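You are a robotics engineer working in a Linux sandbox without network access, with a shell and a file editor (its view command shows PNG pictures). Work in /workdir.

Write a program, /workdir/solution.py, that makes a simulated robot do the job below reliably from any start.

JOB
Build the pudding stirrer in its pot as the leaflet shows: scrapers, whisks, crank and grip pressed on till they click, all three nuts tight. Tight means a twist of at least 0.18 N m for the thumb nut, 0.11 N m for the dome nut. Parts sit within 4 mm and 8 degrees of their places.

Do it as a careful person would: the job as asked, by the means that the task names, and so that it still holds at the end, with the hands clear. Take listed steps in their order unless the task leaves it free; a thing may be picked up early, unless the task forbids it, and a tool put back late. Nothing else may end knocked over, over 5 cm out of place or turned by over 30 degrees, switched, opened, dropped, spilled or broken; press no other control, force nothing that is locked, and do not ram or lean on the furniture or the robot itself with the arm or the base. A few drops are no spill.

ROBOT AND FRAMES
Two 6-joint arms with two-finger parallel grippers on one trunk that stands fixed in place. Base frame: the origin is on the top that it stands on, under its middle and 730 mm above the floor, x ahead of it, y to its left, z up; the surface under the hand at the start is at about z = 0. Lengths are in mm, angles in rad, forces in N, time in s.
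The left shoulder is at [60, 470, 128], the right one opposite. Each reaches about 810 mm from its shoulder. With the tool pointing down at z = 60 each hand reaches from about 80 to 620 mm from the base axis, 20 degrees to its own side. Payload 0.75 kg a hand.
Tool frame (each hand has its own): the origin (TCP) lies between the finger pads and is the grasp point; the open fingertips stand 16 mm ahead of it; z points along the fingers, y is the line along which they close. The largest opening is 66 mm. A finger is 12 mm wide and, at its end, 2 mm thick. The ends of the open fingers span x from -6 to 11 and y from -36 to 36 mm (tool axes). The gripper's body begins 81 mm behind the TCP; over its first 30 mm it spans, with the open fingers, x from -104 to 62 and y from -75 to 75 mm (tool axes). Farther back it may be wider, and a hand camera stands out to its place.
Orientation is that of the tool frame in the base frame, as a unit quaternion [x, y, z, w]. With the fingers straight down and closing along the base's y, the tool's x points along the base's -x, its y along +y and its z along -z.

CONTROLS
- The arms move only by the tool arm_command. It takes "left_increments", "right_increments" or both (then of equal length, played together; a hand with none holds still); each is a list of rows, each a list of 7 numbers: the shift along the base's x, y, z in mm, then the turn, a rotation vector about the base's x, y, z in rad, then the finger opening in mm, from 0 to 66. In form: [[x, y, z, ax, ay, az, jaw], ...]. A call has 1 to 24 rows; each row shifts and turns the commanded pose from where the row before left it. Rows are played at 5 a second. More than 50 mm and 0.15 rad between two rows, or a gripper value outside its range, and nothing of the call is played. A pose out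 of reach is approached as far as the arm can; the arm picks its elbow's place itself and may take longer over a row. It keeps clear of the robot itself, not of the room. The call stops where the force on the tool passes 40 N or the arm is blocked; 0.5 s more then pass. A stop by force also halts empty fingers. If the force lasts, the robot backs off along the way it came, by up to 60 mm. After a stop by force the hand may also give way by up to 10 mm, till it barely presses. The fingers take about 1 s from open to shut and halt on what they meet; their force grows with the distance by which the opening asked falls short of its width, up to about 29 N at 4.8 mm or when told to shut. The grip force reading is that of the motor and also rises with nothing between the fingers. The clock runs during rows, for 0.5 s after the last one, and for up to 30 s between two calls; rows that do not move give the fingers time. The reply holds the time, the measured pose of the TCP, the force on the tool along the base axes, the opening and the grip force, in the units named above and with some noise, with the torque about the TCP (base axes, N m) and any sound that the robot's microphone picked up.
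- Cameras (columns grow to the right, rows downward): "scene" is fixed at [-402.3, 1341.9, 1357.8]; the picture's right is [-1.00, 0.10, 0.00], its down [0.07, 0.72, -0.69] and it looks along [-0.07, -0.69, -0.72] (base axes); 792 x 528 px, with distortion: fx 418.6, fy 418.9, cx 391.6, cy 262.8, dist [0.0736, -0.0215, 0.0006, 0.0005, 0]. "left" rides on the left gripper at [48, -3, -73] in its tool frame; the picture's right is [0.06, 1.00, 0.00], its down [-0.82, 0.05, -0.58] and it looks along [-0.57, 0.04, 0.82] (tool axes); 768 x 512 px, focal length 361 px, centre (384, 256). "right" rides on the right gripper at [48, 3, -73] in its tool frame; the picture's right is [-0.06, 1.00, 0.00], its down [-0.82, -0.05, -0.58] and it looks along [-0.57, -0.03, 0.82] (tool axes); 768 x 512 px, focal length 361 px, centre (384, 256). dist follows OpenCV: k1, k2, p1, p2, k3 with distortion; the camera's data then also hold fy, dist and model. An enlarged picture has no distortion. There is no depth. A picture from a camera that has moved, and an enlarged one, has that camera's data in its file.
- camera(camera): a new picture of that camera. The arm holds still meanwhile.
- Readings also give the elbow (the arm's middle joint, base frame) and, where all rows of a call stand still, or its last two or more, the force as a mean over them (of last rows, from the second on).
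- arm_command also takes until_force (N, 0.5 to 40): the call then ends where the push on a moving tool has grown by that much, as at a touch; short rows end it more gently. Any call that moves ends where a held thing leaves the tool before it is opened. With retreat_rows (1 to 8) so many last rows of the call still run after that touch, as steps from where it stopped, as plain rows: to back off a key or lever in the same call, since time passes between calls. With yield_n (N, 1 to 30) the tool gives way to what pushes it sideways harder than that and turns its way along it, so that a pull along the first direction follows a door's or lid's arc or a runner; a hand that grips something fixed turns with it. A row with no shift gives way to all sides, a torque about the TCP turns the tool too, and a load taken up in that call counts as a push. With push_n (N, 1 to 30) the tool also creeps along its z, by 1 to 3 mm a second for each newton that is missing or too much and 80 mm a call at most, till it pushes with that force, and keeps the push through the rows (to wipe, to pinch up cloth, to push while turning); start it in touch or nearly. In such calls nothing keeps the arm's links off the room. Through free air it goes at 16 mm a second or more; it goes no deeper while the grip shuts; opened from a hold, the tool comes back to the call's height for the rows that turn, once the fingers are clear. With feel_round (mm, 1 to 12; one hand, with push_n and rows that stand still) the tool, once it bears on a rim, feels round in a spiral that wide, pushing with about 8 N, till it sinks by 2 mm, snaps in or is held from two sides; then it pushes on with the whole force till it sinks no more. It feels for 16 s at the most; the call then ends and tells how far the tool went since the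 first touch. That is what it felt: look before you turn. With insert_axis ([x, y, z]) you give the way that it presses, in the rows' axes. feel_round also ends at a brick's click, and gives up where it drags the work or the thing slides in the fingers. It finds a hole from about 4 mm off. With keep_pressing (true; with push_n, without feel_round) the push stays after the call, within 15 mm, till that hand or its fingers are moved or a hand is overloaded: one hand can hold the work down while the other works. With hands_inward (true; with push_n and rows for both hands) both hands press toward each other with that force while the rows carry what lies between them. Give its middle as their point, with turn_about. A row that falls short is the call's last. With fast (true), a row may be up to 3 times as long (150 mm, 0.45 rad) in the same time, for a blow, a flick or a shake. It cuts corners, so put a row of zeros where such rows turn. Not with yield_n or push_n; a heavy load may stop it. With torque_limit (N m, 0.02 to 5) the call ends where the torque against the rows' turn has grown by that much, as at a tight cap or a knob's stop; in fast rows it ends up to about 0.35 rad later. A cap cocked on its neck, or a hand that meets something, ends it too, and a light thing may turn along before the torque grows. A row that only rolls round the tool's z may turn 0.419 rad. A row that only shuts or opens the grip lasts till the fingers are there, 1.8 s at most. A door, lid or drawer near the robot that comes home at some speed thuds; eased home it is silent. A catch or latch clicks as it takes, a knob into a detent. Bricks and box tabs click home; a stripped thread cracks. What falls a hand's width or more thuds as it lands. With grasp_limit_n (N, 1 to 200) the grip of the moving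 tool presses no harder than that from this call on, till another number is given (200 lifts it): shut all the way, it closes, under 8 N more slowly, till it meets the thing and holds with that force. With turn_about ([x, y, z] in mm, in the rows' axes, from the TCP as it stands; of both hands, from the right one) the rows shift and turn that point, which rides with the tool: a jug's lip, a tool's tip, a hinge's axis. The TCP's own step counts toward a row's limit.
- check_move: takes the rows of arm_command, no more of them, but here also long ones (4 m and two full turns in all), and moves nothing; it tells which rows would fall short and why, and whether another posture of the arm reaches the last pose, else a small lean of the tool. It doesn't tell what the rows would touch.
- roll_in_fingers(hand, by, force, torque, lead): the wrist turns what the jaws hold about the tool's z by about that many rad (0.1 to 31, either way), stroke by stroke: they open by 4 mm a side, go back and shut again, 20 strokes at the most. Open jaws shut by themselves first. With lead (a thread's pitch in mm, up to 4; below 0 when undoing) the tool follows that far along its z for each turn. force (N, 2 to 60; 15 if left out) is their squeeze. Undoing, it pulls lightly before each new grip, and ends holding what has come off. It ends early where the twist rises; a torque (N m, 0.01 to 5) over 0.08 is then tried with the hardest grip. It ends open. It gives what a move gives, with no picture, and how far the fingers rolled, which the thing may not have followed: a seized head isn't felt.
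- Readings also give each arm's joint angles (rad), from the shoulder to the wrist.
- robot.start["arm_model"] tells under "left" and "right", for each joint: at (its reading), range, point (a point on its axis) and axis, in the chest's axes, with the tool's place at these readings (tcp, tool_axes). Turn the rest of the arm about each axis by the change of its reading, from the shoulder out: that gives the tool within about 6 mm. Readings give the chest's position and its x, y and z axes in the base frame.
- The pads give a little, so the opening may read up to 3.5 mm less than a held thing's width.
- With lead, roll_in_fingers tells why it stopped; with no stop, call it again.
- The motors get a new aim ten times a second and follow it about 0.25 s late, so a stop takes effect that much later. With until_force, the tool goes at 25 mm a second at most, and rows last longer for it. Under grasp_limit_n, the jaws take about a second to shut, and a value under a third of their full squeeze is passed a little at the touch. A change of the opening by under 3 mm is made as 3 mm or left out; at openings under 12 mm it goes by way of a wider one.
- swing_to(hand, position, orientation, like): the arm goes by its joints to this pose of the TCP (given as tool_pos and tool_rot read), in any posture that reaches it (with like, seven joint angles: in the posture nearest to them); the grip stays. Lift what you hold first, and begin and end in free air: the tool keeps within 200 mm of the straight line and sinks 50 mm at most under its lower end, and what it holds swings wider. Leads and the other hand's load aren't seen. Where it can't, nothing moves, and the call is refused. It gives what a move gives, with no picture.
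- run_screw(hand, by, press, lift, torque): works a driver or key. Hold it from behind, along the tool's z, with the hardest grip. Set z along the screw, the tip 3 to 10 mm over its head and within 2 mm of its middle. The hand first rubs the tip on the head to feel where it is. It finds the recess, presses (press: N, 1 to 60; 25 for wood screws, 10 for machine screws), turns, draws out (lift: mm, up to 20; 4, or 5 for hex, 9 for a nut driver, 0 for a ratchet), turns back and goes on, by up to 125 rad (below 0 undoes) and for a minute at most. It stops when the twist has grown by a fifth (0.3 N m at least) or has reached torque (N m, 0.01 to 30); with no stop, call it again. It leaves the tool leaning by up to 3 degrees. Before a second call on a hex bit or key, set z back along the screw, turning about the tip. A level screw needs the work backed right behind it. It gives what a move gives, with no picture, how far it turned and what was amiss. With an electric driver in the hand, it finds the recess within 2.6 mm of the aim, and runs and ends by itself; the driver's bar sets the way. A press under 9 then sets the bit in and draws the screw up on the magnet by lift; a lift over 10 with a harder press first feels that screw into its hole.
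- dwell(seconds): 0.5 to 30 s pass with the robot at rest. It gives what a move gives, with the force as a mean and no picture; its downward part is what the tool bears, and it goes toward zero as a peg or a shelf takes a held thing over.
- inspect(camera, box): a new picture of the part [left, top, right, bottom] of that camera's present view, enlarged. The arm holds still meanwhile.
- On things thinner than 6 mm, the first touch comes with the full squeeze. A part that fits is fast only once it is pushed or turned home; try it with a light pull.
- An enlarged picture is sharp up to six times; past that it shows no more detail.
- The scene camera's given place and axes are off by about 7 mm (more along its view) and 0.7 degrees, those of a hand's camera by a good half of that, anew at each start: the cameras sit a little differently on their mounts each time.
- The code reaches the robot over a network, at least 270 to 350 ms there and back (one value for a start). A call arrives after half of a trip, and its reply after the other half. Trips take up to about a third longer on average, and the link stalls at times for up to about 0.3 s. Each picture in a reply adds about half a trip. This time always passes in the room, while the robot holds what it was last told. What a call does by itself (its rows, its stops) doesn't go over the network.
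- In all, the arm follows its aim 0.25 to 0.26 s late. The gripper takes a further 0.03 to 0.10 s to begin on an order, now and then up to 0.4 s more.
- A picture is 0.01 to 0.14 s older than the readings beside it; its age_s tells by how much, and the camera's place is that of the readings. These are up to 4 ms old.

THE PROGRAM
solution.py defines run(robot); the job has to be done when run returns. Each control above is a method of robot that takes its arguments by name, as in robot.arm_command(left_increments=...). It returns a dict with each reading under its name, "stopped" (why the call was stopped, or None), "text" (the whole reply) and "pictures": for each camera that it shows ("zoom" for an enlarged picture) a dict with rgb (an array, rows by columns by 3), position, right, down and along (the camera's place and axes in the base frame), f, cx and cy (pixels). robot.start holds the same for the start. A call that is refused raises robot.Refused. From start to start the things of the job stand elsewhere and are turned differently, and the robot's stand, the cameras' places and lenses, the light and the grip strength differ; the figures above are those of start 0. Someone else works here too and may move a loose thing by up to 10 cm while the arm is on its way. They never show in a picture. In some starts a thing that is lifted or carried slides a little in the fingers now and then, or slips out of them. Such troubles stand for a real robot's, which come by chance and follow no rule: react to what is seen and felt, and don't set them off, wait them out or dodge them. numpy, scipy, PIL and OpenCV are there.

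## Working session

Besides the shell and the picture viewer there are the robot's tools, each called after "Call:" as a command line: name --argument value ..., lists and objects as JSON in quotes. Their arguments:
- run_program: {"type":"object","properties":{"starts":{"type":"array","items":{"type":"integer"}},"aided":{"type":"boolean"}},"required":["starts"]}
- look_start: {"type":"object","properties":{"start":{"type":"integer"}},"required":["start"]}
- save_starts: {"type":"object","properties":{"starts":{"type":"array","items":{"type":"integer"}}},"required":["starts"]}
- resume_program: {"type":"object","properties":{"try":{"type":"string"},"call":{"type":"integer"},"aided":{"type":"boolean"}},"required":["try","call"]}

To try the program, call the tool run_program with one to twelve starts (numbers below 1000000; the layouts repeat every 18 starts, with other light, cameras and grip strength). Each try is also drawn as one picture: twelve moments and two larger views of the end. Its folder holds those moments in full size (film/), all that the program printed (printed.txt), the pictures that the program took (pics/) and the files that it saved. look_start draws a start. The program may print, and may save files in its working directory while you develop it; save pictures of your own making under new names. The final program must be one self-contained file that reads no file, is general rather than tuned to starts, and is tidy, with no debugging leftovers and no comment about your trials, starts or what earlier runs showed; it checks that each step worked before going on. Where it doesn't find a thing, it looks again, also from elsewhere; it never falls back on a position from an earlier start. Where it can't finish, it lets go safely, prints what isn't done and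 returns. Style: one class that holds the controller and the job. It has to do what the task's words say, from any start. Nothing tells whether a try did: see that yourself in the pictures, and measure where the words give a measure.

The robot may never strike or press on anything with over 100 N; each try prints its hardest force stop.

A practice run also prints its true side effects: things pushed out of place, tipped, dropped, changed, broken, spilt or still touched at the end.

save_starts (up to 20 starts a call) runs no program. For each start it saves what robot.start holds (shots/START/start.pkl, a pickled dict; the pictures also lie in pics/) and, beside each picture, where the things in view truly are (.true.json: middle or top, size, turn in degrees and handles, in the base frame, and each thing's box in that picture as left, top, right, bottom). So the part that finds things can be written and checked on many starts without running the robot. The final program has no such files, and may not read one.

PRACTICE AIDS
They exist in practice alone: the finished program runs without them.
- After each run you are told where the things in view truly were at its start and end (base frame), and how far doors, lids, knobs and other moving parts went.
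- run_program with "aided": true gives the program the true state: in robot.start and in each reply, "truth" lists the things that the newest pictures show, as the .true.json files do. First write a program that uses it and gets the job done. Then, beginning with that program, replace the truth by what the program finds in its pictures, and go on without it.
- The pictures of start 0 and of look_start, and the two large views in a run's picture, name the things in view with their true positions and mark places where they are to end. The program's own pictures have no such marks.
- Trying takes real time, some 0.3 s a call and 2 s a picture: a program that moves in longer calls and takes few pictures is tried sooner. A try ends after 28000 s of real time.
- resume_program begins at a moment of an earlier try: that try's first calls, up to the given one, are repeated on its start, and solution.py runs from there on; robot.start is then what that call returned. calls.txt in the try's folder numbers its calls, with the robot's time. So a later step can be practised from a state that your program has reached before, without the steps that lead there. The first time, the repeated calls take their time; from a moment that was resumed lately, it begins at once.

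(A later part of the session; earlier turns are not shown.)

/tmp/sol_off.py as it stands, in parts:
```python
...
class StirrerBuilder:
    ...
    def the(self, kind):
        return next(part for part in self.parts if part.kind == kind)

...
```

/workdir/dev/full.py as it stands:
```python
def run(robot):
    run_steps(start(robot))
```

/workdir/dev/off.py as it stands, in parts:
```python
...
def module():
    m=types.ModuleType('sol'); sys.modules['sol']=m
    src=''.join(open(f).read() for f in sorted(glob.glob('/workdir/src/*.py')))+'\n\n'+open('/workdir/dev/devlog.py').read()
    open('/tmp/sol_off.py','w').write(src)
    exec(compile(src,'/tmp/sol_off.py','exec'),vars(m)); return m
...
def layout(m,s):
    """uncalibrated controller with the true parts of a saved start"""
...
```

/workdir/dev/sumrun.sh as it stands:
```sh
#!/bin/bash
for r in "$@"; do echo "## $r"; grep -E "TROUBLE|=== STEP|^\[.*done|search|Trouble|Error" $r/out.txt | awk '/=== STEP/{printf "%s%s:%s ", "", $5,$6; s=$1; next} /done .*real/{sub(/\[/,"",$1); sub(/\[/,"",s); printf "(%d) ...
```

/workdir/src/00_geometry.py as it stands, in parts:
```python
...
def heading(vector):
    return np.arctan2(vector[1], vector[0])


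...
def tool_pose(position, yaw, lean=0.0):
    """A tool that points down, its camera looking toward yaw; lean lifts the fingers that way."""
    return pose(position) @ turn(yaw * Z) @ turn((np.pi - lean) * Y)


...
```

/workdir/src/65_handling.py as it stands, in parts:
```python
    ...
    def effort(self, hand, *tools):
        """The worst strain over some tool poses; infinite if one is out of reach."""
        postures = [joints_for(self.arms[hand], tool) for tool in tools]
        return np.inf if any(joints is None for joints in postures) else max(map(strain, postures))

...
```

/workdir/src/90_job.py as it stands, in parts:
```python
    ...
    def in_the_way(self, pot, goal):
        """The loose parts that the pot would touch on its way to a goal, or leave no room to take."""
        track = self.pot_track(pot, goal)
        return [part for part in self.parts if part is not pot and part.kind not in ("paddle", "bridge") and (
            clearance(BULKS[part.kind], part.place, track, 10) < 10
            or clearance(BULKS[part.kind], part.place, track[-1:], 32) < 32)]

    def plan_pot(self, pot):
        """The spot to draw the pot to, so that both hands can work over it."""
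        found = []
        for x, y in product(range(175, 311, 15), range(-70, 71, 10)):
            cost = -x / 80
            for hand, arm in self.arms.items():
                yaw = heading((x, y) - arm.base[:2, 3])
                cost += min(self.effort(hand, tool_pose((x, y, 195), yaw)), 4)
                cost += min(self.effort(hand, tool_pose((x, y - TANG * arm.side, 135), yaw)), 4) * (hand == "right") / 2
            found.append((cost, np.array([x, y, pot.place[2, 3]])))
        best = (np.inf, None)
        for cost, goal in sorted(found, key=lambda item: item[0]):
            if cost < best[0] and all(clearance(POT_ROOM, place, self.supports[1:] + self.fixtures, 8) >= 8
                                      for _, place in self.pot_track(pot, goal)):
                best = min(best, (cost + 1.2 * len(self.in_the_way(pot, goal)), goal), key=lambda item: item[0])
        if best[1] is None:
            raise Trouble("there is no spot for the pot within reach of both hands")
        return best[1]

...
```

```bash
cd /workdir && cat dev/off.py && cat build.py && cat src/35_finding.py
```

```text
"""offline helper: builds a controller at a moment of a run without a robot"""
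import sys,pickle,os,types
sys.path.insert(0,'/workdir/dev')
from tools import *
def module():
    m=types.ModuleType('sol'); sys.modules['sol']=m
    src=''.join(open(f).read() for f in sorted(glob.glob('/workdir/src/*.py')))+'\n\n'+open('/workdir/dev/devlog.py').read()
    open('/tmp/sol_off.py','w').write(src)
    exec(compile(src,'/tmp/sol_off.py','exec'),vars(m)); return m
class Fake:
    class Refused(Exception): pass
    def __init__(s,start): s.start=start
def at(run,ck,call=None,m=None):
    m=m or module(); L,_=load(run)
    b=m.StirrerBuilder(Fake(dict(L[0][2],pictures={h:dict(position=[0,0,0],right=[1,0,0],down=[0,1,0],along=[0,0,1]) for h in ('left','right')})))
    m.restore(b,pickle.load(open(f'{run}/ck_{ck}.pkl','rb')))
    if call:
        r=[l[2] for l in L[:call+1] if 'left_joint angles' in l[2]][-1]; b.take_readings(r)
    b.note=lambda *t:print(*t)
    return b,m,L
def layout(m,s):
    """uncalibrated controller with the true parts of a saved start"""
    st=pickle.load(open(f'/workdir/shots/{s}/start.pkl','rb')); b=m.StirrerBuilder(Fake(st))
    T=json.load(open(f'/workdir/shots/{s}/pics/000_scene.true.json'))['things']
    b.parts=[m.Part(m.NAMES[t['name']],m.true_guesses(t)[0]) for t in T if t['name'] in m.NAMES]
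    b.y0=b.the('paddle').place[1,3]-275
    n=np.array([.866,0,-.5]); a=m.unit(np.cross(n,m.Z)); b.plane=m.pose((637,b.y0,133),np.c_[a,np.cross(n,a),n]); m.true_fixtures(b)
    return b
"""usage: build.py [dev script ...] [ck=runs/NNN_startS/ck_name.pkl] -> solution.py (src/*.py, then dev scripts appended)"""
import glob,sys,base64,zlib,re,os
s=''.join(open(f).read() for f in sorted(glob.glob('/workdir/src/*.py')))
open('/workdir/dev/sol.py','w').write(s)
if len(sys.argv)>1:
    s+='\n\n'+open('/workdir/dev/devlog.py').read(); blob=None; n0=0
    for f in sys.argv[1:]:
        if f.startswith('ck='):
            f=f[3:]; blob=base64.b64encode(zlib.compress(open(f,'rb').read())).decode()
            name=os.path.basename(f)[3:-4]
            n0=int(re.findall(r'CHECKPOINT %s call (\d+)'%re.escape(name),open(os.path.dirname(f)+'/out.txt').read())[-1]); print('resume',os.path.dirname(f),'call',n0)
        else: s+='\n\n'+open(f).read()
    s+=f'\nBLOB={blob!r}\nN0={n0}\n'
compile(s,'solution.py','exec')
open('/workdir/solution.py','w').write(s)
# ---------------------------------------------------------------- finding shapes

CELL, LAYER, LAYERS = 2.5, 5.0, 28


def shown(view, points, screens, margin=25):
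    """Which points a picture shows from steeply above, past the fingers and other screening bodies."""
    eye, pixels = view.pose[:3, 3], project(view, points)
    seen = ((pixels > margin) & (pixels < PICTURE - margin)).all(1) & (unit(eye - points)[:, 2] > 0.72)
    for body, place in (*view.fingers, *screens):
        back = inverse(place)
        seen[seen] = ~hidden_by(body, apply(back, points[seen]), apply(back, eye))
    return seen


def crests(tones, grain, spread):
    """A picture's edges, blurred a little. Each is a complex number: its strength, and twice the angle of its normal."""
    edges = ((cv2.Sobel(tones, -1, 1, 0, scale=1 / 8) + 1j * cv2.Sobel(tones, -1, 0, 1, scale=1 / 8)) ** 2).sum(2)
    strength, angle = np.abs(edges), np.angle(edges) / 2
    here, across = np.dstack(np.indices(edges.shape)[::-1]), np.dstack([np.cos(angle), np.sin(angle)])
    edges *= (strength > sample(strength, here + across)) & (strength > sample(strength, here - across))
    return ndimage.gaussian_filter(2.2 * spread * edges / (strength + grain ** 2), spread)


def tints(view, pixels):
    """By how much some pixels are lighter than their surroundings, as logarithms of red, green and blue."""
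    step = round(4 * view.f / FOCAL)
    if not hasattr(view, "around"):
        coarse = np.ascontiguousarray(view.rgb[step // 2::step, step // 2::step])
        view.around = cv2.medianBlur(coarse, 21).astype(np.float32)
    here = np.maximum(np.exp(sample(prepared(view), pixels)) - 20, 0)
    return np.log((here + 4) / (sample(view.around, pixels / step - 0.5) + 4))


def laid_flat(view, screens):
    """A picture laid flat on the table round the spot under the camera: its weight there, its edges and its tints."""
    half, eye = 160, view.pose[:3, 3]
    plane = pose((*(eye[:2] - half * CELL), 0)) @ np.diag([CELL / 2, CELL / 2, 1, 1])
    pixels = project(view, apply(plane, np.mgrid[:4 * half, :4 * half, :1].T[0])).clip(-9, 999)
    coarse = apply(plane, np.mgrid[:half // 2, :half // 2, :1].T.reshape(-1, 3) * 8 + (3, 3, 12))
    seen = ndimage.binary_erosion(shown(view, coarse, screens, 3).reshape(half // 2, -1))
    weight = (seen * unit(eye - coarse)[:, 2].reshape(seen.shape) ** 4).repeat(4, 0).repeat(4, 1).astype(np.float32)
    edges = crests(sample(prepared(view), pixels), 1.5 * view.grain, 1.4)[::2, ::2]
    edges -= ndimage.gaussian_filter(edges * weight, 7) / (ndimage.gaussian_filter(weight, 7) + 0.001)
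    return np.dstack([np.ones_like(weight), edges.real, edges.imag, tints(view, pixels[::2, ::2])]) * weight[..., None]


def evidence(views, spots, screens):
    """The level edges and the tints that pictures agree on round some spots, in fiftieths, for each layer of height."""
    low = spots[:, :2].min(0) - 40
    size = np.ceil((spots[:, :2].max(0) + 40 - low) / CELL).astype(int)
    flats, layers = [laid_flat(view, screens) for view in views], []
    for layer in range(LAYERS):
        sums = np.zeros((size[1], size[0], 6), np.float32)
        for flat, eye in zip(flats, (view.pose[:3, 3] for view in views)):
            scale = eye[2] / (eye[2] - layer * LAYER)
            warp = np.c_[scale * np.eye(2), scale * (low - eye[:2]) / CELL + len(flat) / 2]
            sums += cv2.warpAffine(flat, warp, tuple(size), flags=cv2.INTER_LINEAR | cv2.WARP_INVERSE_MAP)
        layers.append(np.round(50 * sums[..., 1:] / (sums[..., :1] + 0.15)).clip(-127, 127).astype(np.int8))
    return SimpleNamespace(low=low, views=views, screens=screens, layers=layers)


def stencil(body, rest):
    """Evenly spread points on the edges that a resting body shows from above, and the headings of their normals."""
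    view = SimpleNamespace(pose=shift(z=1500) @ turn(np.pi * X), f=1500.0, centre=PICTURE / 2, fingers=[])
    edges = seen_edges(body, rest, view, most=2000)
    order = np.argsort(np.arctan2(*edges.points[:, :2].T))
    shares = np.cumsum(edges.weights[order])
    count = int(np.clip(shares[-1] / 4, 30, 90))
    chosen = order[np.searchsorted(shares, (np.arange(count) + 0.5) / count * shares[-1])]
    return edges.points[chosen], -np.arctan2(edges.normals[chosen, 1], edges.normals[chosen, 0])


@lru_cache(maxsize=None)
def core(kind):
    """Some points well inside a part."""
    body = BODIES[kind]
    points = np.random.default_rng(0).uniform(body.low, body.high, (3000, 3))
    return points[np.argsort(-np.minimum(depth_inside(body, points), 2.5), kind="stable")[:24]]


def rests(kind):
    """The ways in which a part can lie with its middle over the origin: pairs of a pose and the yaws to turn that by."""
    body, symmetry = BULKS[kind], KINDS[kind].symmetry if kind in KINDS else 2
    for tilt, floor in product(LOOKS[kind].tilts, LOOKS[kind].floors):
        tilted = turn(np.radians(tilt) * X)
        period = 2 * np.pi if tilt % 180 else symmetry and 2 * np.pi / symmetry
        yield (shift(*-apply(tilted, body.middle)[:2], floor - apply(tilted, body.corners)[:, 2].min()) @ tilted,
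               np.linspace(0, period, int(period * body.radius / 5.5) + 1, endpoint=False))


def matches(field, kind):
    """The poses of a part that agree best with the evidence, best first."""
    body, tint = BODIES[kind], LOOKS[kind].tint
    pad, (rows, columns) = int(body.radius / CELL) + 2, field.layers[0].shape[:2]

    @lru_cache(maxsize=None)
    def votes(layer, sector):
        values = (0.4 * np.clip(field.layers[layer][..., 2:] @ tint, -25, 50) if sector is None
                  else field.layers[layer][..., :2] @ np.float32(level(np.pi * sector / 6)[:2]))
        return np.pad(np.round(values).clip(-127, 127).astype(np.int8), pad)

    def mean_vote(points, sectors):
        total = np.zeros((rows, columns), np.int16)
        for (x, y, z), sector in zip(np.round(points / (CELL, CELL, LAYER)).astype(int), sectors):
            total += votes(min(z, LAYERS - 1), sector)[pad + y:pad + y + rows, pad + x:pad + x + columns]
        return total / np.float32(len(points))

    best, which, places = np.zeros((rows, columns)), np.zeros((rows, columns), int), []
    for rest, yaws in rests(kind):
        outline, normals = stencil(body, rest)
        for yaw in yaws:
            score = (mean_vote(apply(turn(yaw * Z), outline), np.round((normals + yaw) * 12 / np.pi).astype(int) % 12)
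                     + mean_vote(apply(turn(yaw * Z) @ rest, core(kind)), [None] * len(core(kind))))
            which[score > best] = len(places)
            best = np.maximum(best, score)
            places.append(turn(yaw * Z) @ rest)
    peaks = np.argwhere((best == ndimage.maximum_filter(best, 11)) & (best > 0))
    return [shift(*field.low + CELL * np.array([column, row])) @ places[which[row, column]]
            for row, column in peaks[np.argsort(-best[tuple(peaks.T)])[:100]]]


def sweep(kind, place, views):
    """Guesses at the pose of a part that lies anyhow near a place, by the edges that the pictures show there."""
    body, found = BODIES[kind], []
    spot, steps = apply(place, body.middle), np.array(list(product(np.arange(-14, 15, 2), np.arange(-14, 15, 2), [0])))
    maps, offsets = [], []
    for view in views:
        scale, centre = view.f / norm(spot - view.pose[:3, 3]), project(view, spot)
        span, step = 1.5 * (body.radius + 25) * scale, max(scale / 2, 1.0)
        window = centre + np.mgrid[-span:span:step, -span:span:step].T
        edges = crests(sample(prepared(view), window), view.grain * step ** 0.5, max(1.2 * scale / step, 1.2))
        maps.append((np.dstack([edges.real, edges.imag]), step))
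        offsets.append(project(view, spot + steps) - centre - window[0, 0])
    for rest, yaws in rests(kind):
        for yaw in yaws:
            guess, scores = shift(*spot[:2]) @ turn(yaw * Z) @ rest, np.zeros(len(steps))
            for view, (picture, step), offset in zip(views, maps, offsets):
                edges = seen_edges(body, guess, view, most=120)
                if len(edges.points) > 4:
                    angles = 2 * np.arctan2(*edges.normals.T[::-1])
                    weights = np.c_[np.cos(angles), np.sin(angles)] * edges.weights[:, None] / edges.weights.sum()
                    scores += np.tensordot(sample(picture, (edges.pixels + offset[:, None]) / step), weights)
            found.append((scores.max(), pose(steps[scores.argmax()]) @ guess))
    guesses = []
    for _, guess in sorted(found, key=lambda item: -item[0]):
        if len(guesses) < 4 and all(np.abs(guess - other)[:3, :3].max() > 0.35 for other in guesses):
            guesses.append(guess)
    return guesses + [about(spot, turn(np.pi * Z)) @ place]


def colour_score(kind, place, views):
    """How well the pictures show a part's colour where it is placed, up to 1."""
    inside = apply(place, core(kind))
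    return np.mean([np.clip(tints(view, project(view, inside)[None]) @ LOOKS[kind].tint, -0.5, 1) for view in views])


def overlaps(kind, place, others):
    """Whether a placed part would lie within one of some other placed bodies."""
    return any((depth_inside(body, apply(inverse(there) @ place, core(kind))) > -4).mean() > 0.2 for body, there in others)


def floor(supports, points):
    """The height of the table or board under each of some points."""
    points = points * (1, 1, 0) + 2 * Z
    return np.max([np.where(depth_inside(body, apply(inverse(place), points)) > 0, body.high[2], 0.0)
                   for body, place in supports], axis=0)


def fit_loose(kind, place, views, supports, others=()):
    """Fit a part that may lie otherwise than guessed; it is scored by its edges, its colour and how it is borne."""
    guesses = [place] + (sweep(kind, place, views) if len(LOOKS[kind].tilts) > 1 else [])
    guesses += [place @ turn(np.pi / 2 * Z)] * (kind == "paddle")
    finds = []
    for place, score in (fit_shape(BODIES[kind], guess, views, others, 3.5, RESTING) for guess in guesses):
        points = apply(place, BULKS[kind].corners)
        afloat = abs((points[:, 2] - floor(supports, points)).min()) - (12 if kind == "bridge" else 4)
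        score += 0.4 * colour_score(kind, place, views) - np.clip(0.04 * afloat, 0, 0.2)
        finds.append(SimpleNamespace(kind=kind, place=place, score=score))
    return max(finds, key=lambda find: find.score)


def candidates(field, kinds, supports, others=()):
    """Where parts of some kinds may lie, apart from each other and from some placed bodies; best first."""
    finds, kept = [], []
    for kind in kinds:
        places = [place for place in matches(field, kind) if not overlaps(kind, place, others)]
        for place in places[:9 if len(LOOKS[kind].tilts) > 1 else 4]:
            middle = apply(place, BODIES[kind].middle)
            views = sorted((view for view in field.views if shown(view, middle[None], field.screens)[0]),
                           key=lambda view: norm(view.pose[:3, 3] - middle))[:8 if kind in BOARDS else 4]
            finds += [fit_loose(kind, place, views, supports)] if views else []
    for find in sorted(finds, key=lambda find: -find.score):
        if not overlaps(find.kind, find.place, [*others, *((BULKS[each.kind], each.place) for each in kept)]):
            kept.append(find)
    return kept


def levelling(feet):
    """The motion that brings some points of a nearly level plane to z = 0."""
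    slope_x, slope_y, height = np.linalg.lstsq(np.c_[feet[:, :2], np.ones(len(feet))], feet[:, 2], rcond=None)[0]
    return swing((-slope_x, -slope_y, 1), Z) @ shift(z=-height)


def facing(place, direction):
    """Of the two poses of a part that looks the same after half a turn, the one whose x is nearer to a direction."""
    return place if place[:3, 0] @ direction > 0 else place @ turn(np.pi * Z)
```

```bash
cd /workdir && cat > /tmp/pp.py <<'E'
import sys; sys.path.insert(0,'/workdir/dev')
from off import *
m=module(); np=m.np
for s in range(18):
    b=layout(m,s); pot=b.the('pot')
    g=b.plan_pot(pot); bl=b.in_the_way(pot,g)
    e=[round(b.effort(h,m.tool_pose((g[0],g[1],195),m.heading(g[:2]-a.base[:2,3]))),2) for h,a in b.arms.items()]
    e2=[round(b.effort(h,m.tool_pose((g[0],g[1],150),m.heading(g[:2]-a.base[:2,3]))),2) for h,a in b.arms.items()]
    print(s,pot.place[:2,3].round(),g[:2],e,e2,[(p.kind,*p.place[:2,3].round().astype(int).tolist()) for p in bl], '| at (190,0):',[(p.kind,*p.place[:2,3].round().astype(int).tolist()) for p in b.in_the_way(pot,np.array([190,0,g[2]]))])
E
python3 /tmp/pp.py
```

```text
0 [405. 119.] [175.  50.] [np.float64(0.0), np.float64(1.88)] [np.float64(0.0), np.float64(0.33)] [] | at (190,0): []
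1 [365. 115.] [175.  50.] [np.float64(0.0), np.float64(1.88)] [np.float64(0.0), np.float64(0.33)] [] | at (190,0): []
2 [365. -85.] [175. -30.] [np.float64(0.39), np.float64(0.0)] [np.float64(0.0), np.float64(0.0)] [('scraper', 217, 29), ('whisk', 168, 142)] | at (190,0): [('scraper', 217, 29), ('whisk', 168, 142)]
3 [365. -35.] [190. -30.] [np.float64(0.54), np.float64(0.0)] [np.float64(0.02), np.float64(0.0)] [] | at (190,0): [('whisk', 192, 146)]
4 [365.  15.] [175. -40.] [np.float64(0.91), np.float64(0.0)] [np.float64(0.08), np.float64(0.0)] [] | at (190,0): [('scraper', 209, 145)]
5 [371. -86.] [175. -30.] [np.float64(0.4), np.float64(0.0)] [np.float64(0.0), np.float64(0.0)] [('scraper', 246, 112)] | at (190,0): [('scraper', 246, 112)]
6 [389. -81.] [175. -30.] [np.float64(0.4), np.float64(0.0)] [np.float64(0.0), np.float64(0.0)] [('scraper', 249, 145)] | at (190,0): [('scraper', 249, 145)]
7 [381. 106.] [310.  60.] [np.float64(0.0), inf] [np.float64(0.0), inf] [] | at (190,0): [('grip', 180, -125)]
8 [395. -81.] [175. -30.] [np.float64(0.39), np.float64(0.0)] [np.float64(0.0), np.float64(0.0)] [('thumb nut', 194, 97)] | at (190,0): [('thumb nut', 194, 97)]
9 [404.   8.] [220. -10.] [np.float64(0.17), np.float64(0.0)] [np.float64(0.0), np.float64(0.0)] [] | at (190,0): []
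10 [365. -35.] [205. -20.] [np.float64(0.31), np.float64(0.0)] [np.float64(0.0), np.float64(0.0)] [] | at (190,0): [('scraper', 182, 156)]
11 [365. -85.] [175. -30.] [np.float64(0.38), np.float64(0.0)] [np.float64(0.0), np.float64(0.0)] [('thumb nut', 187, 46)] | at (190,0): [('whisk', 243, 162), ('thumb nut', 187, 46)]
12 [376.   5.] [235. -10.] [np.float64(0.31), np.float64(0.0)] [np.float64(0.0), np.float64(0.0)] [] | at (190,0): [('scraper', 124, 147)]
13 [405. 112.] [310.  60.] [np.float64(0.0), inf] [np.float64(0.0), inf] [] | at (190,0): [('bush', 189, -112)]
14 [365. 115.] [310.  60.] [np.float64(0.0), inf] [np.float64(0.0), inf] [] | at (190,0): [('grip', 156, -115)]
15 [365. 115.] [175.  50.] [np.float64(0.0), np.float64(1.88)] [np.float64(0.0), np.float64(0.33)] [] | at (190,0): []
16 [377. 115.] [175.  50.] [np.float64(0.0), np.float64(1.88)] [np.float64(0.0), np.float64(0.33)] [] | at (190,0): []
17 [406. 123.] [310.  60.] [np.float64(0.0), inf] [np.float64(0.0), inf] [] | at (190,0): [('grip', 191, -114)]
```

```bash
cd /workdir && python3 - <<'E'
p='src/90_job.py'; s=open(p).read()
s=s.replace("cost += min(self.effort(hand, tool_pose((x, y, 195), yaw)), 4)\n","cost += self.effort(hand, tool_pose((x, y, 195), yaw))\n")
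open(p,'w').write(s)
E
python3 /tmp/pp.py | sed 's/np.float64//g' | cut -c1-150
```

```text
0 [405. 119.] [175.  50.] [(0.0), (1.88)] [(0.0), (0.33)] [] | at (190,0): []
1 [365. 115.] [175.  50.] [(0.0), (1.88)] [(0.0), (0.33)] [] | at (190,0): []
2 [365. -85.] [175. -30.] [(0.39), (0.0)] [(0.0), (0.0)] [('scraper', 217, 29), ('whisk', 168, 142)] | at (190,0): [('scraper', 217, 29), ('whisk', 16
3 [365. -35.] [190. -30.] [(0.54), (0.0)] [(0.02), (0.0)] [] | at (190,0): [('whisk', 192, 146)]
4 [365.  15.] [175. -40.] [(0.91), (0.0)] [(0.08), (0.0)] [] | at (190,0): [('scraper', 209, 145)]
5 [371. -86.] [175. -30.] [(0.4), (0.0)] [(0.0), (0.0)] [('scraper', 246, 112)] | at (190,0): [('scraper', 246, 112)]
6 [389. -81.] [175. -30.] [(0.4), (0.0)] [(0.0), (0.0)] [('scraper', 249, 145)] | at (190,0): [('scraper', 249, 145)]
7 [381. 106.] [175.  50.] [(0.0), (1.88)] [(0.0), (0.33)] [('grip', 180, -125)] | at (190,0): [('grip', 180, -125)]
8 [395. -81.] [175. -30.] [(0.39), (0.0)] [(0.0), (0.0)] [('thumb nut', 194, 97)] | at (190,0): [('thumb nut', 194, 97)]
9 [404.   8.] [220. -10.] [(0.17), (0.0)] [(0.0), (0.0)] [] | at (190,0): []
10 [365. -35.] [205. -20.] [(0.31), (0.0)] [(0.0), (0.0)] [] | at (190,0): [('scraper', 182, 156)]
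11 [365. -85.] [175. -30.] [(0.38), (0.0)] [(0.0), (0.0)] [('thumb nut', 187, 46)] | at (190,0): [('whisk', 243, 162), ('thumb nut', 187, 46)]
12 [376.   5.] [235. -10.] [(0.31), (0.0)] [(0.0), (0.0)] [] | at (190,0): [('scraper', 124, 147)]
13 [405. 112.] [175.  50.] [(0.0), (1.91)] [(0.0), (0.34)] [('bush', 189, -112)] | at (190,0): [('bush', 189, -112)]
14 [365. 115.] [175.  50.] [(0.0), (1.92)] [(0.0), (0.34)] [('grip', 156, -115)] | at (190,0): [('grip', 156, -115)]
15 [365. 115.] [175.  50.] [(0.0), (1.88)] [(0.0), (0.33)] [] | at (190,0): []
16 [377. 115.] [175.  50.] [(0.0), (1.88)] [(0.0), (0.33)] [] | at (190,0): []
17 [406. 123.] [175.  50.] [(0.0), (1.9)] [(0.0), (0.33)] [('grip', 191, -114)] | at (190,0): [('grip', 191, -114)]
```

```bash
cd /workdir && python3 build.py dev/full.py && ls runs | tail -8 && ls runs/038_start0 | head -40 && df -h /workdir | tail -1
```

```text
037_start7
037_start8
038_start0
038_start1
038_start2
038_start3
038_start5
038_start6
calls.txt
ck_s0.pkl
ck_s1.pkl
ck_s10.pkl
ck_s11.pkl
ck_s12.pkl
ck_s13.pkl
ck_s14.pkl
ck_s15.pkl
ck_s2.pkl
ck_s3.pkl
ck_s4.pkl
ck_s5.pkl
ck_s6.pkl
ck_s7.pkl
ck_s8.pkl
ck_s9.pkl
film
film.png
log.pkl
out.txt
pics
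printed.txt
solution.py
views.pkl
/dev/vda        252G  4.1G   78G   6% /
```

Call:
run_program --starts '[2,5,6,7,8,9,10,11]' --aided true

```text
start 2: the program ran to its end; ended at 3144 s after 1471 calls; force stops 0; side effects: none; picture: runs/039_start2/film.png
truly, at the start (base frame, mm): stirring pot middle [365.0, -85.0, 52.0], turned -90.0 degrees; stirrer paddle middle [435.0, 190.0, 71.0], turned -45.0 degrees; half lid middle [420.0, -374.0, 22.0], turned 0.0 degrees; half lid middle [489.0, -479.0, 22.0], turned -174.0 degrees; wooden bridge middle [365.0, -290.0, 24.0], turned 0.0 degrees; shaft bush middle [360.0, -556.0, 11.0], turned -142.0 degrees; pot scraper middle [357.0, 384.0, 7.0], turned 65.0 degrees; whisk cage middle [330.0, 210.0, 41.0], turned -90.0 degrees; thumb nut middle [330.0, 130.0, 17.0], turned -90.0 degrees; pot scraper middle [226.0, 55.0, 12.0], turned 161.0 degrees; whisk cage middle [151.0, 116.0, 17.0], turned -34.0 degrees; stirrer crank middle [295.0, -388.0, 27.0], turned -90.0 degrees; dome nut middle [440.0, -560.0, 10.0], turned 76.0 degrees; wooden grip middle [243.0, -498.0, 23.0], turned 119.0 degrees; bridge board middle [365.0, -390.0, 9.0], turned -90.0 degrees; paddle board middle [365.0, 210.0, 5.0], turned -90.0 degrees
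truly, at the end (base frame, mm): stirring pot middle [232.0, -23.0, 52.0], turned -94.0 degrees; stirrer paddle middle [233.0, -23.0, 66.0], turned -95.0 degrees; half lid middle [179.0, -19.0, 86.0], turned 86.0 degrees; half lid middle [285.0, -26.0, 86.0], turned -94.0 degrees; wooden bridge middle [231.0, -23.0, 86.0], turned 86.0 degrees; shaft bush middle [232.0, -22.0, 92.0], turned -36.0 degrees; pot scraper middle [228.0, -82.0, 38.0], turned 86.0 degrees; whisk cage middle [279.0, -27.0, 41.0], turned 137.0 degrees; thumb nut middle [239.0, 81.0, 99.0], turned -156.0 degrees; pot scraper middle [238.0, 37.0, 38.0], turned 85.0 degrees; whisk cage middle [187.0, -18.0, 41.0], turned 55.0 degrees; thumb nut middle [226.0, -126.0, 99.0], turned -126.0 degrees; stirrer crank middle [230.0, -50.0, 119.0], turned -96.0 degrees; dome nut middle [233.0, -23.0, 127.0], turned 162.0 degrees; wooden grip middle [227.0, -81.0, 132.0], turned -11.0 degrees; bridge board middle [365.0, -390.0, 9.0], turned -90.0 degrees

start 5: the program ran to its end; ended at 1909 s after 919 calls; force stops 1, the hardest at 48 N; side effects: none; picture: runs/039_start5/film.png
truly, at the start (base frame, mm): stirring pot middle [371.0, -86.0, 52.0], turned -90.0 degrees; stirrer paddle middle [435.0, 190.0, 71.0], turned -45.0 degrees; half lid middle [420.0, -374.0, 22.0], turned 0.0 degrees; half lid middle [477.0, -554.0, 19.0], turned -14.0 degrees; wooden bridge middle [365.0, -290.0, 24.0], turned 0.0 degrees; shaft bush middle [355.0, -471.0, 21.0], turned 11.0 degrees; pot scraper middle [245.0, 211.0, 17.0], turned 42.0 degrees; whisk cage middle [330.0, 210.0, 41.0], turned -90.0 degrees; thumb nut middle [330.0, 130.0, 17.0], turned -90.0 degrees; pot scraper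 middle [227.0, 92.0, 17.0], turned -44.0 degrees; whisk cage middle [264.0, 372.0, 16.0], turned 169.0 degrees; thumb nut middle [486.0, -67.0, 7.0], turned -3.0 degrees; stirrer crank middle [295.0, -388.0, 27.0], turned -90.0 degrees; dome nut middle [329.0, -559.0, 10.0], turned -76.0 degrees; wooden grip middle [294.0, -568.0, 12.0], turned -86.0 degrees; bridge board middle [365.0, -390.0, 9.0], turned -90.0 degrees
truly, at the end (base frame, mm): stirring pot middle [311.0, 265.0, 62.0], turned -130.0 degrees; stirrer paddle middle [310.0, 264.0, 76.0], turned -130.0 degrees; half lid middle [420.0, -374.0, 22.0], turned 0.0 degrees; half lid middle [477.0, -554.0, 19.0], turned -14.0 degrees; wooden bridge middle [311.0, 264.0, 96.0], turned 50.0 degrees; pot scraper middle [271.0, 218.0, 48.0], turned 50.0 degrees; whisk cage middle [274.0, 294.0, 51.0], turned -80.0 degrees; thumb nut middle [377.0, 345.0, 109.0], turned 173.0 degrees; pot scraper middle [348.0, 310.0, 48.0], turned -130.0 degrees; whisk cage middle [345.0, 235.0, 51.0], turned 33.0 degrees; thumb nut middle [486.0, -67.0, 7.0], turned -3.0 degrees; stirrer crank middle [295.0, -388.0, 27.0], turned -90.0 degrees; dome nut middle [329.0, -559.0, 10.0], turned -76.0 degrees; wooden grip middle [294.0, -568.0, 12.0], turned -86.0 degrees; paddle board middle [366.0, 213.0, 5.0], turned -91.0 degrees; bridge board middle [365.0, -390.0, 9.0], turned -90.0 degrees

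start 6: the program ran to its end; ended at 1042 s after 407 calls; force stops 0; side effects: st scraper0 is still touched; picture: runs/039_start6/film.png
truly, at the start (base frame, mm): stirring pot middle [389.0, -81.0, 52.0], turned -90.0 degrees; stirrer paddle middle [435.0, 190.0, 71.0], turned -45.0 degrees; half lid middle [411.0, -369.0, 22.0], turned 2.0 degrees; half lid middle [441.0, -508.0, 22.0], turned -147.0 degrees; wooden bridge middle [353.0, -286.0, 24.0], turned 2.0 degrees; shaft bush middle [320.0, -582.0, 11.0], turned 157.0 degrees; pot scraper middle [318.0, 350.0, 13.0], turned 90.0 degrees; whisk cage middle [330.0, 210.0, 41.0], turned -90.0 degrees; thumb nut middle [330.0, 130.0, 17.0], turned -90.0 degrees; pot scraper middle [230.0, 125.0, 17.0], turned -44.0 degrees; thumb nut middle [259.0, 339.0, 17.0], turned 56.0 degrees; stirrer crank middle [286.0, -387.0, 27.0], turned -88.0 degrees; dome nut middle [187.0, -309.0, 15.0], turned 140.0 degrees; wooden grip middle [275.0, -548.0, 12.0], turned -60.0 degrees; paddle board middle [365.0, 210.0, 5.0], turned -90.0 degrees; stirrer leaflet middle [637.0, -85.0, 133.0], turned -90.0 degrees
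truly, at the end (base frame, mm): stirring pot middle [223.0, -8.0, 52.0], turned -84.0 degrees; stirrer paddle middle [224.0, -7.0, 66.0], turned -83.0 degrees; half lid middle [411.0, -369.0, 22.0], turned 2.0 degrees; half lid middle [441.0, -508.0, 22.0], turned -147.0 degrees; wooden bridge middle [353.0, -286.0, 24.0], turned 2.0 degrees; shaft bush middle [320.0, -582.0, 11.0], turned 157.0 degrees; pot scraper middle [269.0, -401.0, 237.0], turned -163.0 degrees; whisk cage middle [330.0, 210.0, 41.0], turned -90.0 degrees; thumb nut middle [330.0, 130.0, 17.0], turned -90.0 degrees; pot scraper middle [144.0, 180.0, 7.0], turned 92.0 degrees; whisk cage middle [263.0, 292.0, 27.0], turned 65.0 degrees; thumb nut middle [259.0, 339.0, 17.0], turned 56.0 degrees; stirrer crank middle [286.0, -387.0, 27.0], turned -88.0 degrees; dome nut middle [187.0, -309.0, 15.0], turned 140.0 degrees; wooden grip middle [275.0, -548.0, 12.0], turned -60.0 degrees; bridge board middle [356.0, -386.0, 9.0], turned -88.0 degrees

start 7: the program ran to its end; ended at 816 s after 357 calls; force stops 5, the hardest at 47 N; side effects: none; picture: runs/039_start7/film.png
truly, at the start (base frame, mm): stirring pot middle [381.0, 106.0, 52.0], turned -88.0 degrees; stirrer paddle middle [435.0, 390.0, 71.0], turned -45.0 degrees; half lid middle [420.0, -174.0, 22.0], turned 0.0 degrees; half lid middle [420.0, -272.0, 22.0], turned 0.0 degrees; wooden bridge middle [365.0, -90.0, 24.0], turned 0.0 degrees; shaft bush middle [224.0, -322.0, 21.0], turned 170.0 degrees; pot scraper middle [167.0, 322.0, 7.0], turned -6.0 degrees; whisk cage middle [330.0, 410.0, 41.0], turned -90.0 degrees; thumb nut middle [330.0, 330.0, 17.0], turned -90.0 degrees; pot scraper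 middle [177.0, 253.0, 7.0], turned 102.0 degrees; whisk cage middle [261.0, 532.0, 27.0], turned -163.0 degrees; thumb nut middle [206.0, 565.0, 7.0], turned 172.0 degrees; stirrer crank middle [295.0, -188.0, 27.0], turned -90.0 degrees; dome nut middle [377.0, -371.0, 10.0], turned 58.0 degrees; wooden grip middle [161.0, -113.0, 12.0], turned -122.0 degrees; bridge board middle [365.0, -190.0, 9.0], turned -90.0 degrees
truly, at the end (base frame, mm): stirring pot middle [182.0, 39.0, 52.0], turned -89.0 degrees; stirrer paddle middle [185.0, 37.0, 66.0], turned -88.0 degrees; half lid middle [420.0, -174.0, 22.0], turned 0.0 degrees; half lid middle [420.0, -272.0, 22.0], turned 0.0 degrees; wooden bridge middle [365.0, -90.0, 24.0], turned 0.0 degrees; shaft bush middle [224.0, -322.0, 21.0], turned 170.0 degrees; pot scraper middle [152.0, 321.0, 7.0], turned -6.0 degrees; whisk cage middle [330.0, 410.0, 41.0], turned -90.0 degrees; thumb nut middle [330.0, 330.0, 17.0], turned -90.0 degrees; pot scraper middle [186.0, -23.0, 38.0], turned 93.0 degrees; whisk cage middle [261.0, 525.0, 27.0], turned -90.0 degrees; thumb nut middle [206.0, 565.0, 7.0], turned 172.0 degrees; stirrer crank middle [295.0, -188.0, 27.0], turned -90.0 degrees; dome nut middle [377.0, -371.0, 10.0], turned 58.0 degrees; wooden grip middle [178.0, -201.0, 12.0], turned 85.0 degrees; paddle board middle [365.0, 410.0, 5.0], turned -90.0 degrees

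start 8: the program ran to its end; ended at 919 s after 407 calls; force stops 5, the hardest at 48 N; side effects: none; picture: runs/039_start8/film.png
truly, at the start (base frame, mm): stirring pot middle [395.0, -81.0, 52.0], turned -85.0 degrees; stirrer paddle middle [435.0, 190.0, 71.0], turned -45.0 degrees; half lid middle [420.0, -374.0, 22.0], turned 0.0 degrees; half lid middle [515.0, -477.0, 22.0], turned 16.0 degrees; wooden bridge middle [365.0, -290.0, 24.0], turned 0.0 degrees; shaft bush middle [327.0, -583.0, 11.0], turned -72.0 degrees; pot scraper middle [324.0, 369.0, 7.0], turned 109.0 degrees; whisk cage middle [281.0, 269.0, 27.0], turned -60.0 degrees; thumb nut middle [330.0, 130.0, 17.0], turned -90.0 degrees; pot scraper middle [271.0, 158.0, 17.0], turned -24.0 degrees; whisk cage middle [173.0, 327.0, 17.0], turned -150.0 degrees; thumb nut middle [194.0, 97.0, 7.0], turned -167.0 degrees; stirrer crank middle [295.0, -388.0, 27.0], turned -90.0 degrees; dome nut middle [183.0, -503.0, 10.0], turned 148.0 degrees; wooden grip middle [240.0, -501.0, 22.0], turned -112.0 degrees; bridge board middle [365.0, -390.0, 9.0], turned -90.0 degrees
truly, at the end (base frame, mm): stirring pot middle [193.0, -3.0, 52.0], turned -81.0 degrees; stirrer paddle middle [193.0, -5.0, 66.0], turned -81.0 degrees; half lid middle [420.0, -374.0, 22.0], turned 0.0 degrees; half lid middle [515.0, -477.0, 22.0], turned 16.0 degrees; wooden bridge middle [365.0, -290.0, 24.0], turned 0.0 degrees; shaft bush middle [327.0, -583.0, 11.0], turned -72.0 degrees; pot scraper middle [324.0, 369.0, 7.0], turned 109.0 degrees; thumb nut middle [332.0, 129.0, 17.0], turned -90.0 degrees; pot scraper middle [203.0, -64.0, 38.0], turned 98.0 degrees; whisk cage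 middle [173.0, 327.0, 17.0], turned -150.0 degrees; thumb nut middle [449.0, 299.0, 17.0], turned 166.0 degrees; stirrer crank middle [295.0, -388.0, 27.0], turned -90.0 degrees; dome nut middle [183.0, -503.0, 10.0], turned 148.0 degrees; wooden grip middle [240.0, -501.0, 22.0], turned -112.0 degrees; bridge board middle [365.0, -390.0, 9.0], turned -90.0 degrees; paddle board middle [367.0, 209.0, 5.0], turned -90.0 degrees

start 9: the program ran to its end; ended at 2941 s after 1345 calls; force stops 0; side effects: none; picture: runs/039_start9/film.png
truly, at the start (base frame, mm): stirring pot middle [404.0, 8.0, 52.0], turned -90.0 degrees; stirrer paddle middle [435.0, 290.0, 71.0], turned -45.0 degrees; half lid middle [420.0, -274.0, 22.0], turned 0.0 degrees; half lid middle [507.0, -418.0, 22.0], turned -150.0 degrees; wooden bridge middle [365.0, -190.0, 24.0], turned 0.0 degrees; shaft bush middle [167.0, -397.0, 11.0], turned 96.0 degrees; pot scraper middle [232.0, 476.0, 7.0], turned 12.0 degrees; whisk cage middle [330.0, 310.0, 41.0], turned -90.0 degrees; thumb nut middle [330.0, 230.0, 17.0], turned -90.0 degrees; pot scraper middle [248.0, 273.0, 17.0], turned 80.0 degrees; whisk cage middle [190.0, 422.0, 17.0], turned 142.0 degrees; stirrer crank middle [295.0, -288.0, 27.0], turned -90.0 degrees; dome nut middle [244.0, -416.0, 20.0], turned 102.0 degrees; wooden grip middle [249.0, -245.0, 23.0], turned -27.0 degrees; bridge board middle [365.0, -290.0, 9.0], turned -90.0 degrees; paddle board middle [365.0, 310.0, 5.0], turned -90.0 degrees
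truly, at the end (base frame, mm): stirring pot middle [224.0, -12.0, 52.0], turned -92.0 degrees; stirrer paddle middle [225.0, -12.0, 66.0], turned -91.0 degrees; half lid middle [173.0, -11.0, 86.0], turned 87.0 degrees; half lid middle [278.0, -16.0, 86.0], turned -93.0 degrees; wooden bridge middle [225.0, -13.0, 86.0], turned 88.0 degrees; shaft bush middle [225.0, -12.0, 92.0], turned 42.0 degrees; whisk cage middle [271.0, -13.0, 41.0], turned 131.0 degrees; thumb nut middle [229.0, 92.0, 99.0], turned -131.0 degrees; pot scraper middle [223.0, -72.0, 38.0], turned 88.0 degrees; whisk cage middle [179.0, -11.0, 41.0], turned -3.0 degrees; thumb nut middle [220.0, -116.0, 99.0], turned -166.0 degrees; stirrer crank middle [224.0, -40.0, 119.0], turned -91.0 degrees; dome nut middle [225.0, -12.0, 127.0], turned 150.0 degrees; wooden grip middle [223.0, -71.0, 132.0], turned -135.0 degrees; paddle board middle [366.0, 307.0, 5.0], turned -90.0 degrees; bridge board middle [365.0, -290.0, 9.0], turned -90.0 degrees

start 10: the program ran to its end; ended at 2870 s after 1351 calls; force stops 0; side effects: none; picture: runs/039_start10/film.png
truly, at the start (base frame, mm): stirring pot middle [365.0, -35.0, 52.0], turned -90.0 degrees; stirrer paddle middle [435.0, 240.0, 71.0], turned -45.0 degrees; half lid middle [420.0, -324.0, 22.0], turned 0.0 degrees; half lid middle [420.0, -422.0, 22.0], turned 0.0 degrees; wooden bridge middle [365.0, -240.0, 24.0], turned 0.0 degrees; shaft bush middle [216.0, -454.0, 21.0], turned 47.0 degrees; pot scraper middle [168.0, 180.0, 7.0], turned -149.0 degrees; whisk cage middle [281.0, 281.0, 27.0], turned -144.0 degrees; thumb nut middle [330.0, 180.0, 17.0], turned -90.0 degrees; pot scraper middle [256.0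, 409.0, 13.0], turned 16.0 degrees; whisk cage middle [200.0, 408.0, 17.0], turned 179.0 degrees; thumb nut middle [276.0, 215.0, 17.0], turned 69.0 degrees; stirrer crank middle [295.0, -338.0, 27.0], turned -90.0 degrees; dome nut middle [173.0, -262.0, 10.0], turned -117.0 degrees; wooden grip middle [346.0, -528.0, 12.0], turned 168.0 degrees; paddle board middle [365.0, 260.0, 5.0], turned -90.0 degrees
truly, at the end (base frame, mm): stirring pot middle [191.0, -7.0, 52.0], turned -86.0 degrees; stirrer paddle middle [191.0, -5.0, 66.0], turned -85.0 degrees; half lid middle [138.0, -11.0, 86.0], turned 94.0 degrees; half lid middle [243.0, -3.0, 86.0], turned -86.0 degrees; wooden bridge middle [191.0, -7.0, 86.0], turned 94.0 degrees; shaft bush middle [191.0, -6.0, 92.0], turned 134.0 degrees; pot scraper middle [196.0, -65.0, 38.0], turned 95.0 degrees; whisk cage middle [236.0, -1.0, 41.0], turned 124.0 degrees; thumb nut middle [199.0, -110.0, 99.0], turned -7.0 degrees; thumb nut middle [183.0, 97.0, 99.0], turned -20.0 degrees; stirrer crank middle [193.0, -33.0, 119.0], turned -85.0 degrees; dome nut middle [191.0, -5.0, 127.0], turned 12.0 degrees; wooden grip middle [196.0, -64.0, 132.0], turned -120.0 degrees; bridge board middle [365.0, -340.0, 9.0], turned -90.0 degrees; paddle board middle [365.0, 260.0, 5.0], turned -90.0 degrees

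start 11: the program ran to its end; ended at 2912 s after 1298 calls; force stops 1, the hardest at 40 N; side effects: none; picture: runs/039_start11/film.png
truly, at the start (base frame, mm): stirring pot middle [365.0, -85.0, 52.0], turned -90.0 degrees; stirrer paddle middle [435.0, 190.0, 71.0], turned -45.0 degrees; half lid middle [409.0, -374.0, 22.0], turned 1.0 degrees; half lid middle [364.0, -560.0, 20.0], turned 62.0 degrees; wooden bridge middle [353.0, -290.0, 24.0], turned 1.0 degrees; shaft bush middle [218.0, -562.0, 15.0], turned 17.0 degrees; pot scraper middle [183.0, 329.0, 12.0], turned -99.0 degrees; whisk cage middle [330.0, 210.0, 41.0], turned -90.0 degrees; thumb nut middle [330.0, 130.0, 17.0], turned -90.0 degrees; pot scraper middle [334.0, 359.0, 13.0], turned -33.0 degrees; whisk cage middle [265.0, 140.0, 27.0], turned 44.0 degrees; thumb nut middle [187.0, 46.0, 7.0], turned -89.0 degrees; stirrer crank middle [284.0, -389.0, 27.0], turned -89.0 degrees; dome nut middle [186.0, -317.0, 10.0], turned -153.0 degrees; wooden grip middle [217.0, -483.0, 22.0], turned 7.0 degrees; paddle board middle [365.0, 210.0, 5.0], turned -90.0 degrees
truly, at the end (base frame, mm): stirring pot middle [191.0, -2.0, 52.0], turned -89.0 degrees; stirrer paddle middle [192.0, -2.0, 66.0], turned -88.0 degrees; half lid middle [137.0, -3.0, 86.0], turned 91.0 degrees; half lid middle [242.0, -2.0, 86.0], turned -89.0 degrees; wooden bridge middle [190.0, -3.0, 86.0], turned 91.0 degrees; shaft bush middle [191.0, -3.0, 92.0], turned -151.0 degrees; pot scraper middle [193.0, -62.0, 38.0], turned 92.0 degrees; whisk cage middle [146.0, -4.0, 41.0], turned -38.0 degrees; thumb nut middle [189.0, 102.0, 99.0], turned -130.0 degrees; pot scraper middle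 [190.0, 58.0, 38.0], turned 91.0 degrees; thumb nut middle [193.0, -106.0, 99.0], turned 162.0 degrees; stirrer crank middle [192.0, -30.0, 119.0], turned -89.0 degrees; dome nut middle [192.0, -2.0, 127.0], turned -141.0 degrees; wooden grip middle [193.0, -61.0, 132.0], turned -68.0 degrees; bridge board middle [354.0, -390.0, 9.0], turned -89.0 degrees; paddle board middle [365.0, 212.0, 5.0], turned -90.0 degrees
```

```bash
cd /workdir && dev/sumrun.sh runs/039_start{2,5,6,7,8,9,10,11}
```

```text
## runs/039_start2
0:pot (45) 1:paddle (46) 2:scraper (53) 3:scraper 
   [285 621s] TROUBLE the scraper has missed its peg ['put_on', 'clip_on']
(102) 4:whisk 
   [418 918s]   search whisk -> None  17s

   [418 918s] TROUBLE the whisk has been moved ['put_on', 'fetch', 'pick', 'arrive']
(142) 5:whisk (47) 6:bridge (41) 7:bush (48) 8:thumb (225) 9:thumb (182) 10:lid (52) 11:lid (42) 12:crank (63) 13:dome (166) 14:grip (57) 15:crank's (62) 
## runs/039_start5

   [154 362s] TROUBLE stopped in row 8 (right hand): the force on the tool passed its limit at 48 N (the readings are from after the stop); the commanded pose is now the measured one ['locate', 'search', 'measure', 'look_at', 'travel

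   [252 571s]   search grip -> None  20s
0:pot (47) 1:paddle (53) 2:scraper (52) 3:scraper (57) 4:whisk (52) 5:whisk (44) 6:bridge (43) 7:bush (52) 8:thumb step();:b.step=k+1; 
   IndexError: index -3 is out of bounds for axis 0 with size 2

## runs/039_start6
0:pot 
   [133 345s]   search scraper -> None  

   [133 345s] TROUBLE the scraper has been moved ['draw_pot', 'clear_track', 'pick', 'arrive']
(87) 1:paddle (54) 2:scraper 
   [264 643s] TROUBLE the scraper does not sit in the fingers as it should ['put_on', 'fetch', 'pick', 'measure_held']

   [298 737s] TROUBLE the scraper has missed its peg ['put_on', 'clip_on']

   [338 846s] TROUBLE the scraper has missed its peg ['put_on', 'clip_on']

   [369 938s] TROUBLE the scraper has missed its peg ['put_on', 'clip_on']

   [405 1036s] TROUBLE the scraper has missed its peg ['put_on', 'clip_on']
step();:b.step=k+1; 
       raise Trouble("it went wrong too often")

   <run_path>.Trouble: it went wrong too often

## runs/039_start7
0:pot (50) 1:paddle (39) 2:scraper (56) 3:scraper 
   [256 580s] TROUBLE stopped in row 1 (left hand): the force on the tool passed its limit at 44 N (the readings are from after the stop); the commanded pose is now the measured one ['put_on', 'fetch', 'pick', 'close_in', 'set_jaw', 

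   [283 643s] TROUBLE stopped in row 1 (left hand): the force on the tool passed its limit at 47 N (the readings are from after the stop); the commanded pose is now the measured one ['put_on', 'fetch', 'pick', 'close_in', 'set_jaw', 

   [309 702s] TROUBLE stopped in row 6 (left hand): the force on the tool passed its limit at 40 N (the readings are from after the stop); the commanded pose is now the measured one ['put_on', 'fetch', 'pick', 'close_in', 'settle', '

   [331 754s] TROUBLE stopped in row 6 (left hand): the force on the tool passed its limit at 40 N (the readings are from after the stop); the commanded pose is now the measured one ['put_on', 'fetch', 'pick', 'close_in', 'settle', '

   [355 811s] TROUBLE stopped in row 6 (left hand): the force on the tool passed its limit at 41 N (the readings are from after the stop); the commanded pose is now the measured one ['put_on', 'fetch', 'pick', 'close_in', 'settle', '
step();:b.step=k+1; 
       raise Trouble("it went wrong too often")

   <run_path>.Trouble: it went wrong too often

## runs/039_start8
0:pot (51) 1:paddle 
   [220 516s]   search paddle -> None  
(80) 2:scraper (87) 3:scraper 
   [327 731s] TROUBLE stopped in row 6 (left hand): the force on the tool passed its limit at 43 N (the readings are from after the stop); the commanded pose is now the measured one ['put_on', 'fetch', 'pick', 'close_in', 'settle', '

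   [347 778s] TROUBLE stopped in row 6 (left hand): the force on the tool passed its limit at 48 N (the readings are from after the stop); the commanded pose is now the measured one ['put_on', 'fetch', 'pick', 'close_in', 'settle', '

   [366 824s] TROUBLE stopped in row 6 (left hand): the force on the tool passed its limit at 48 N (the readings are from after the stop); the commanded pose is now the measured one ['put_on', 'fetch', 'pick', 'close_in', 'settle', '

   [385 869s] TROUBLE stopped in row 6 (left hand): the force on the tool passed its limit at 43 N (the readings are from after the stop); the commanded pose is now the measured one ['put_on', 'fetch', 'pick', 'close_in', 'settle', '

   [405 916s] TROUBLE stopped in row 6 (left hand): the force on the tool passed its limit at 46 N (the readings are from after the stop); the commanded pose is now the measured one ['put_on', 'fetch', 'pick', 'close_in', 'settle', '
step();:b.step=k+1; 
       raise Trouble("it went wrong too often")

   <run_path>.Trouble: it went wrong too often

## runs/039_start9
0:pot (24) 1:paddle (50) 2:scraper (95) 3:scraper 
   [289 636s] TROUBLE the scraper cannot be passed on ['put_on', 'fetch', 'hand_over', 'plan_hand_over']

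   [299 669s] TROUBLE the scraper cannot be passed on ['put_on', 'fetch', 'hand_over', 'plan_hand_over']
(108) 4:whisk (55) 5:whisk (38) 6:bridge (43) 7:bush (49) 8:thumb (163) 9:thumb (221) 10:lid (64) 11:lid (40) 12:crank (67) 13:dome (167) 14:grip (52) 15:crank's (14) 
## runs/039_start10
0:pot (23) 1:paddle (57) 2:scraper (64) 3:scraper (65) 4:whisk 
   [332 730s]   search whisk -> None  
(68) 5:whisk (62) 6:bridge (40) 7:bush (52) 8:thumb (229) 9:thumb (172) 10:lid (59) 11:lid (44) 12:crank (63) 13:dome (183) 14:grip (58) 15:crank's (14) 
## runs/039_start11
0:pot (45) 1:paddle (49) 2:scraper (55) 3:scraper 
   [256 580s] TROUBLE stopped in row 1 (left hand): the force on the tool passed its limit at 40 N (the readings are from after the stop); the commanded pose is now the measured one ['put_on', 'fetch', 'pick', 'close_in', 'set_jaw', 
(80) 4:whisk (58) 5:whisk (44) 6:bridge (39) 7:bush (66) 8:thumb (154) 9:thumb (160) 10:lid (58) 11:lid (45) 12:crank (65) 13:dome (169) 14:grip (60) 15:crank's (61) 
```

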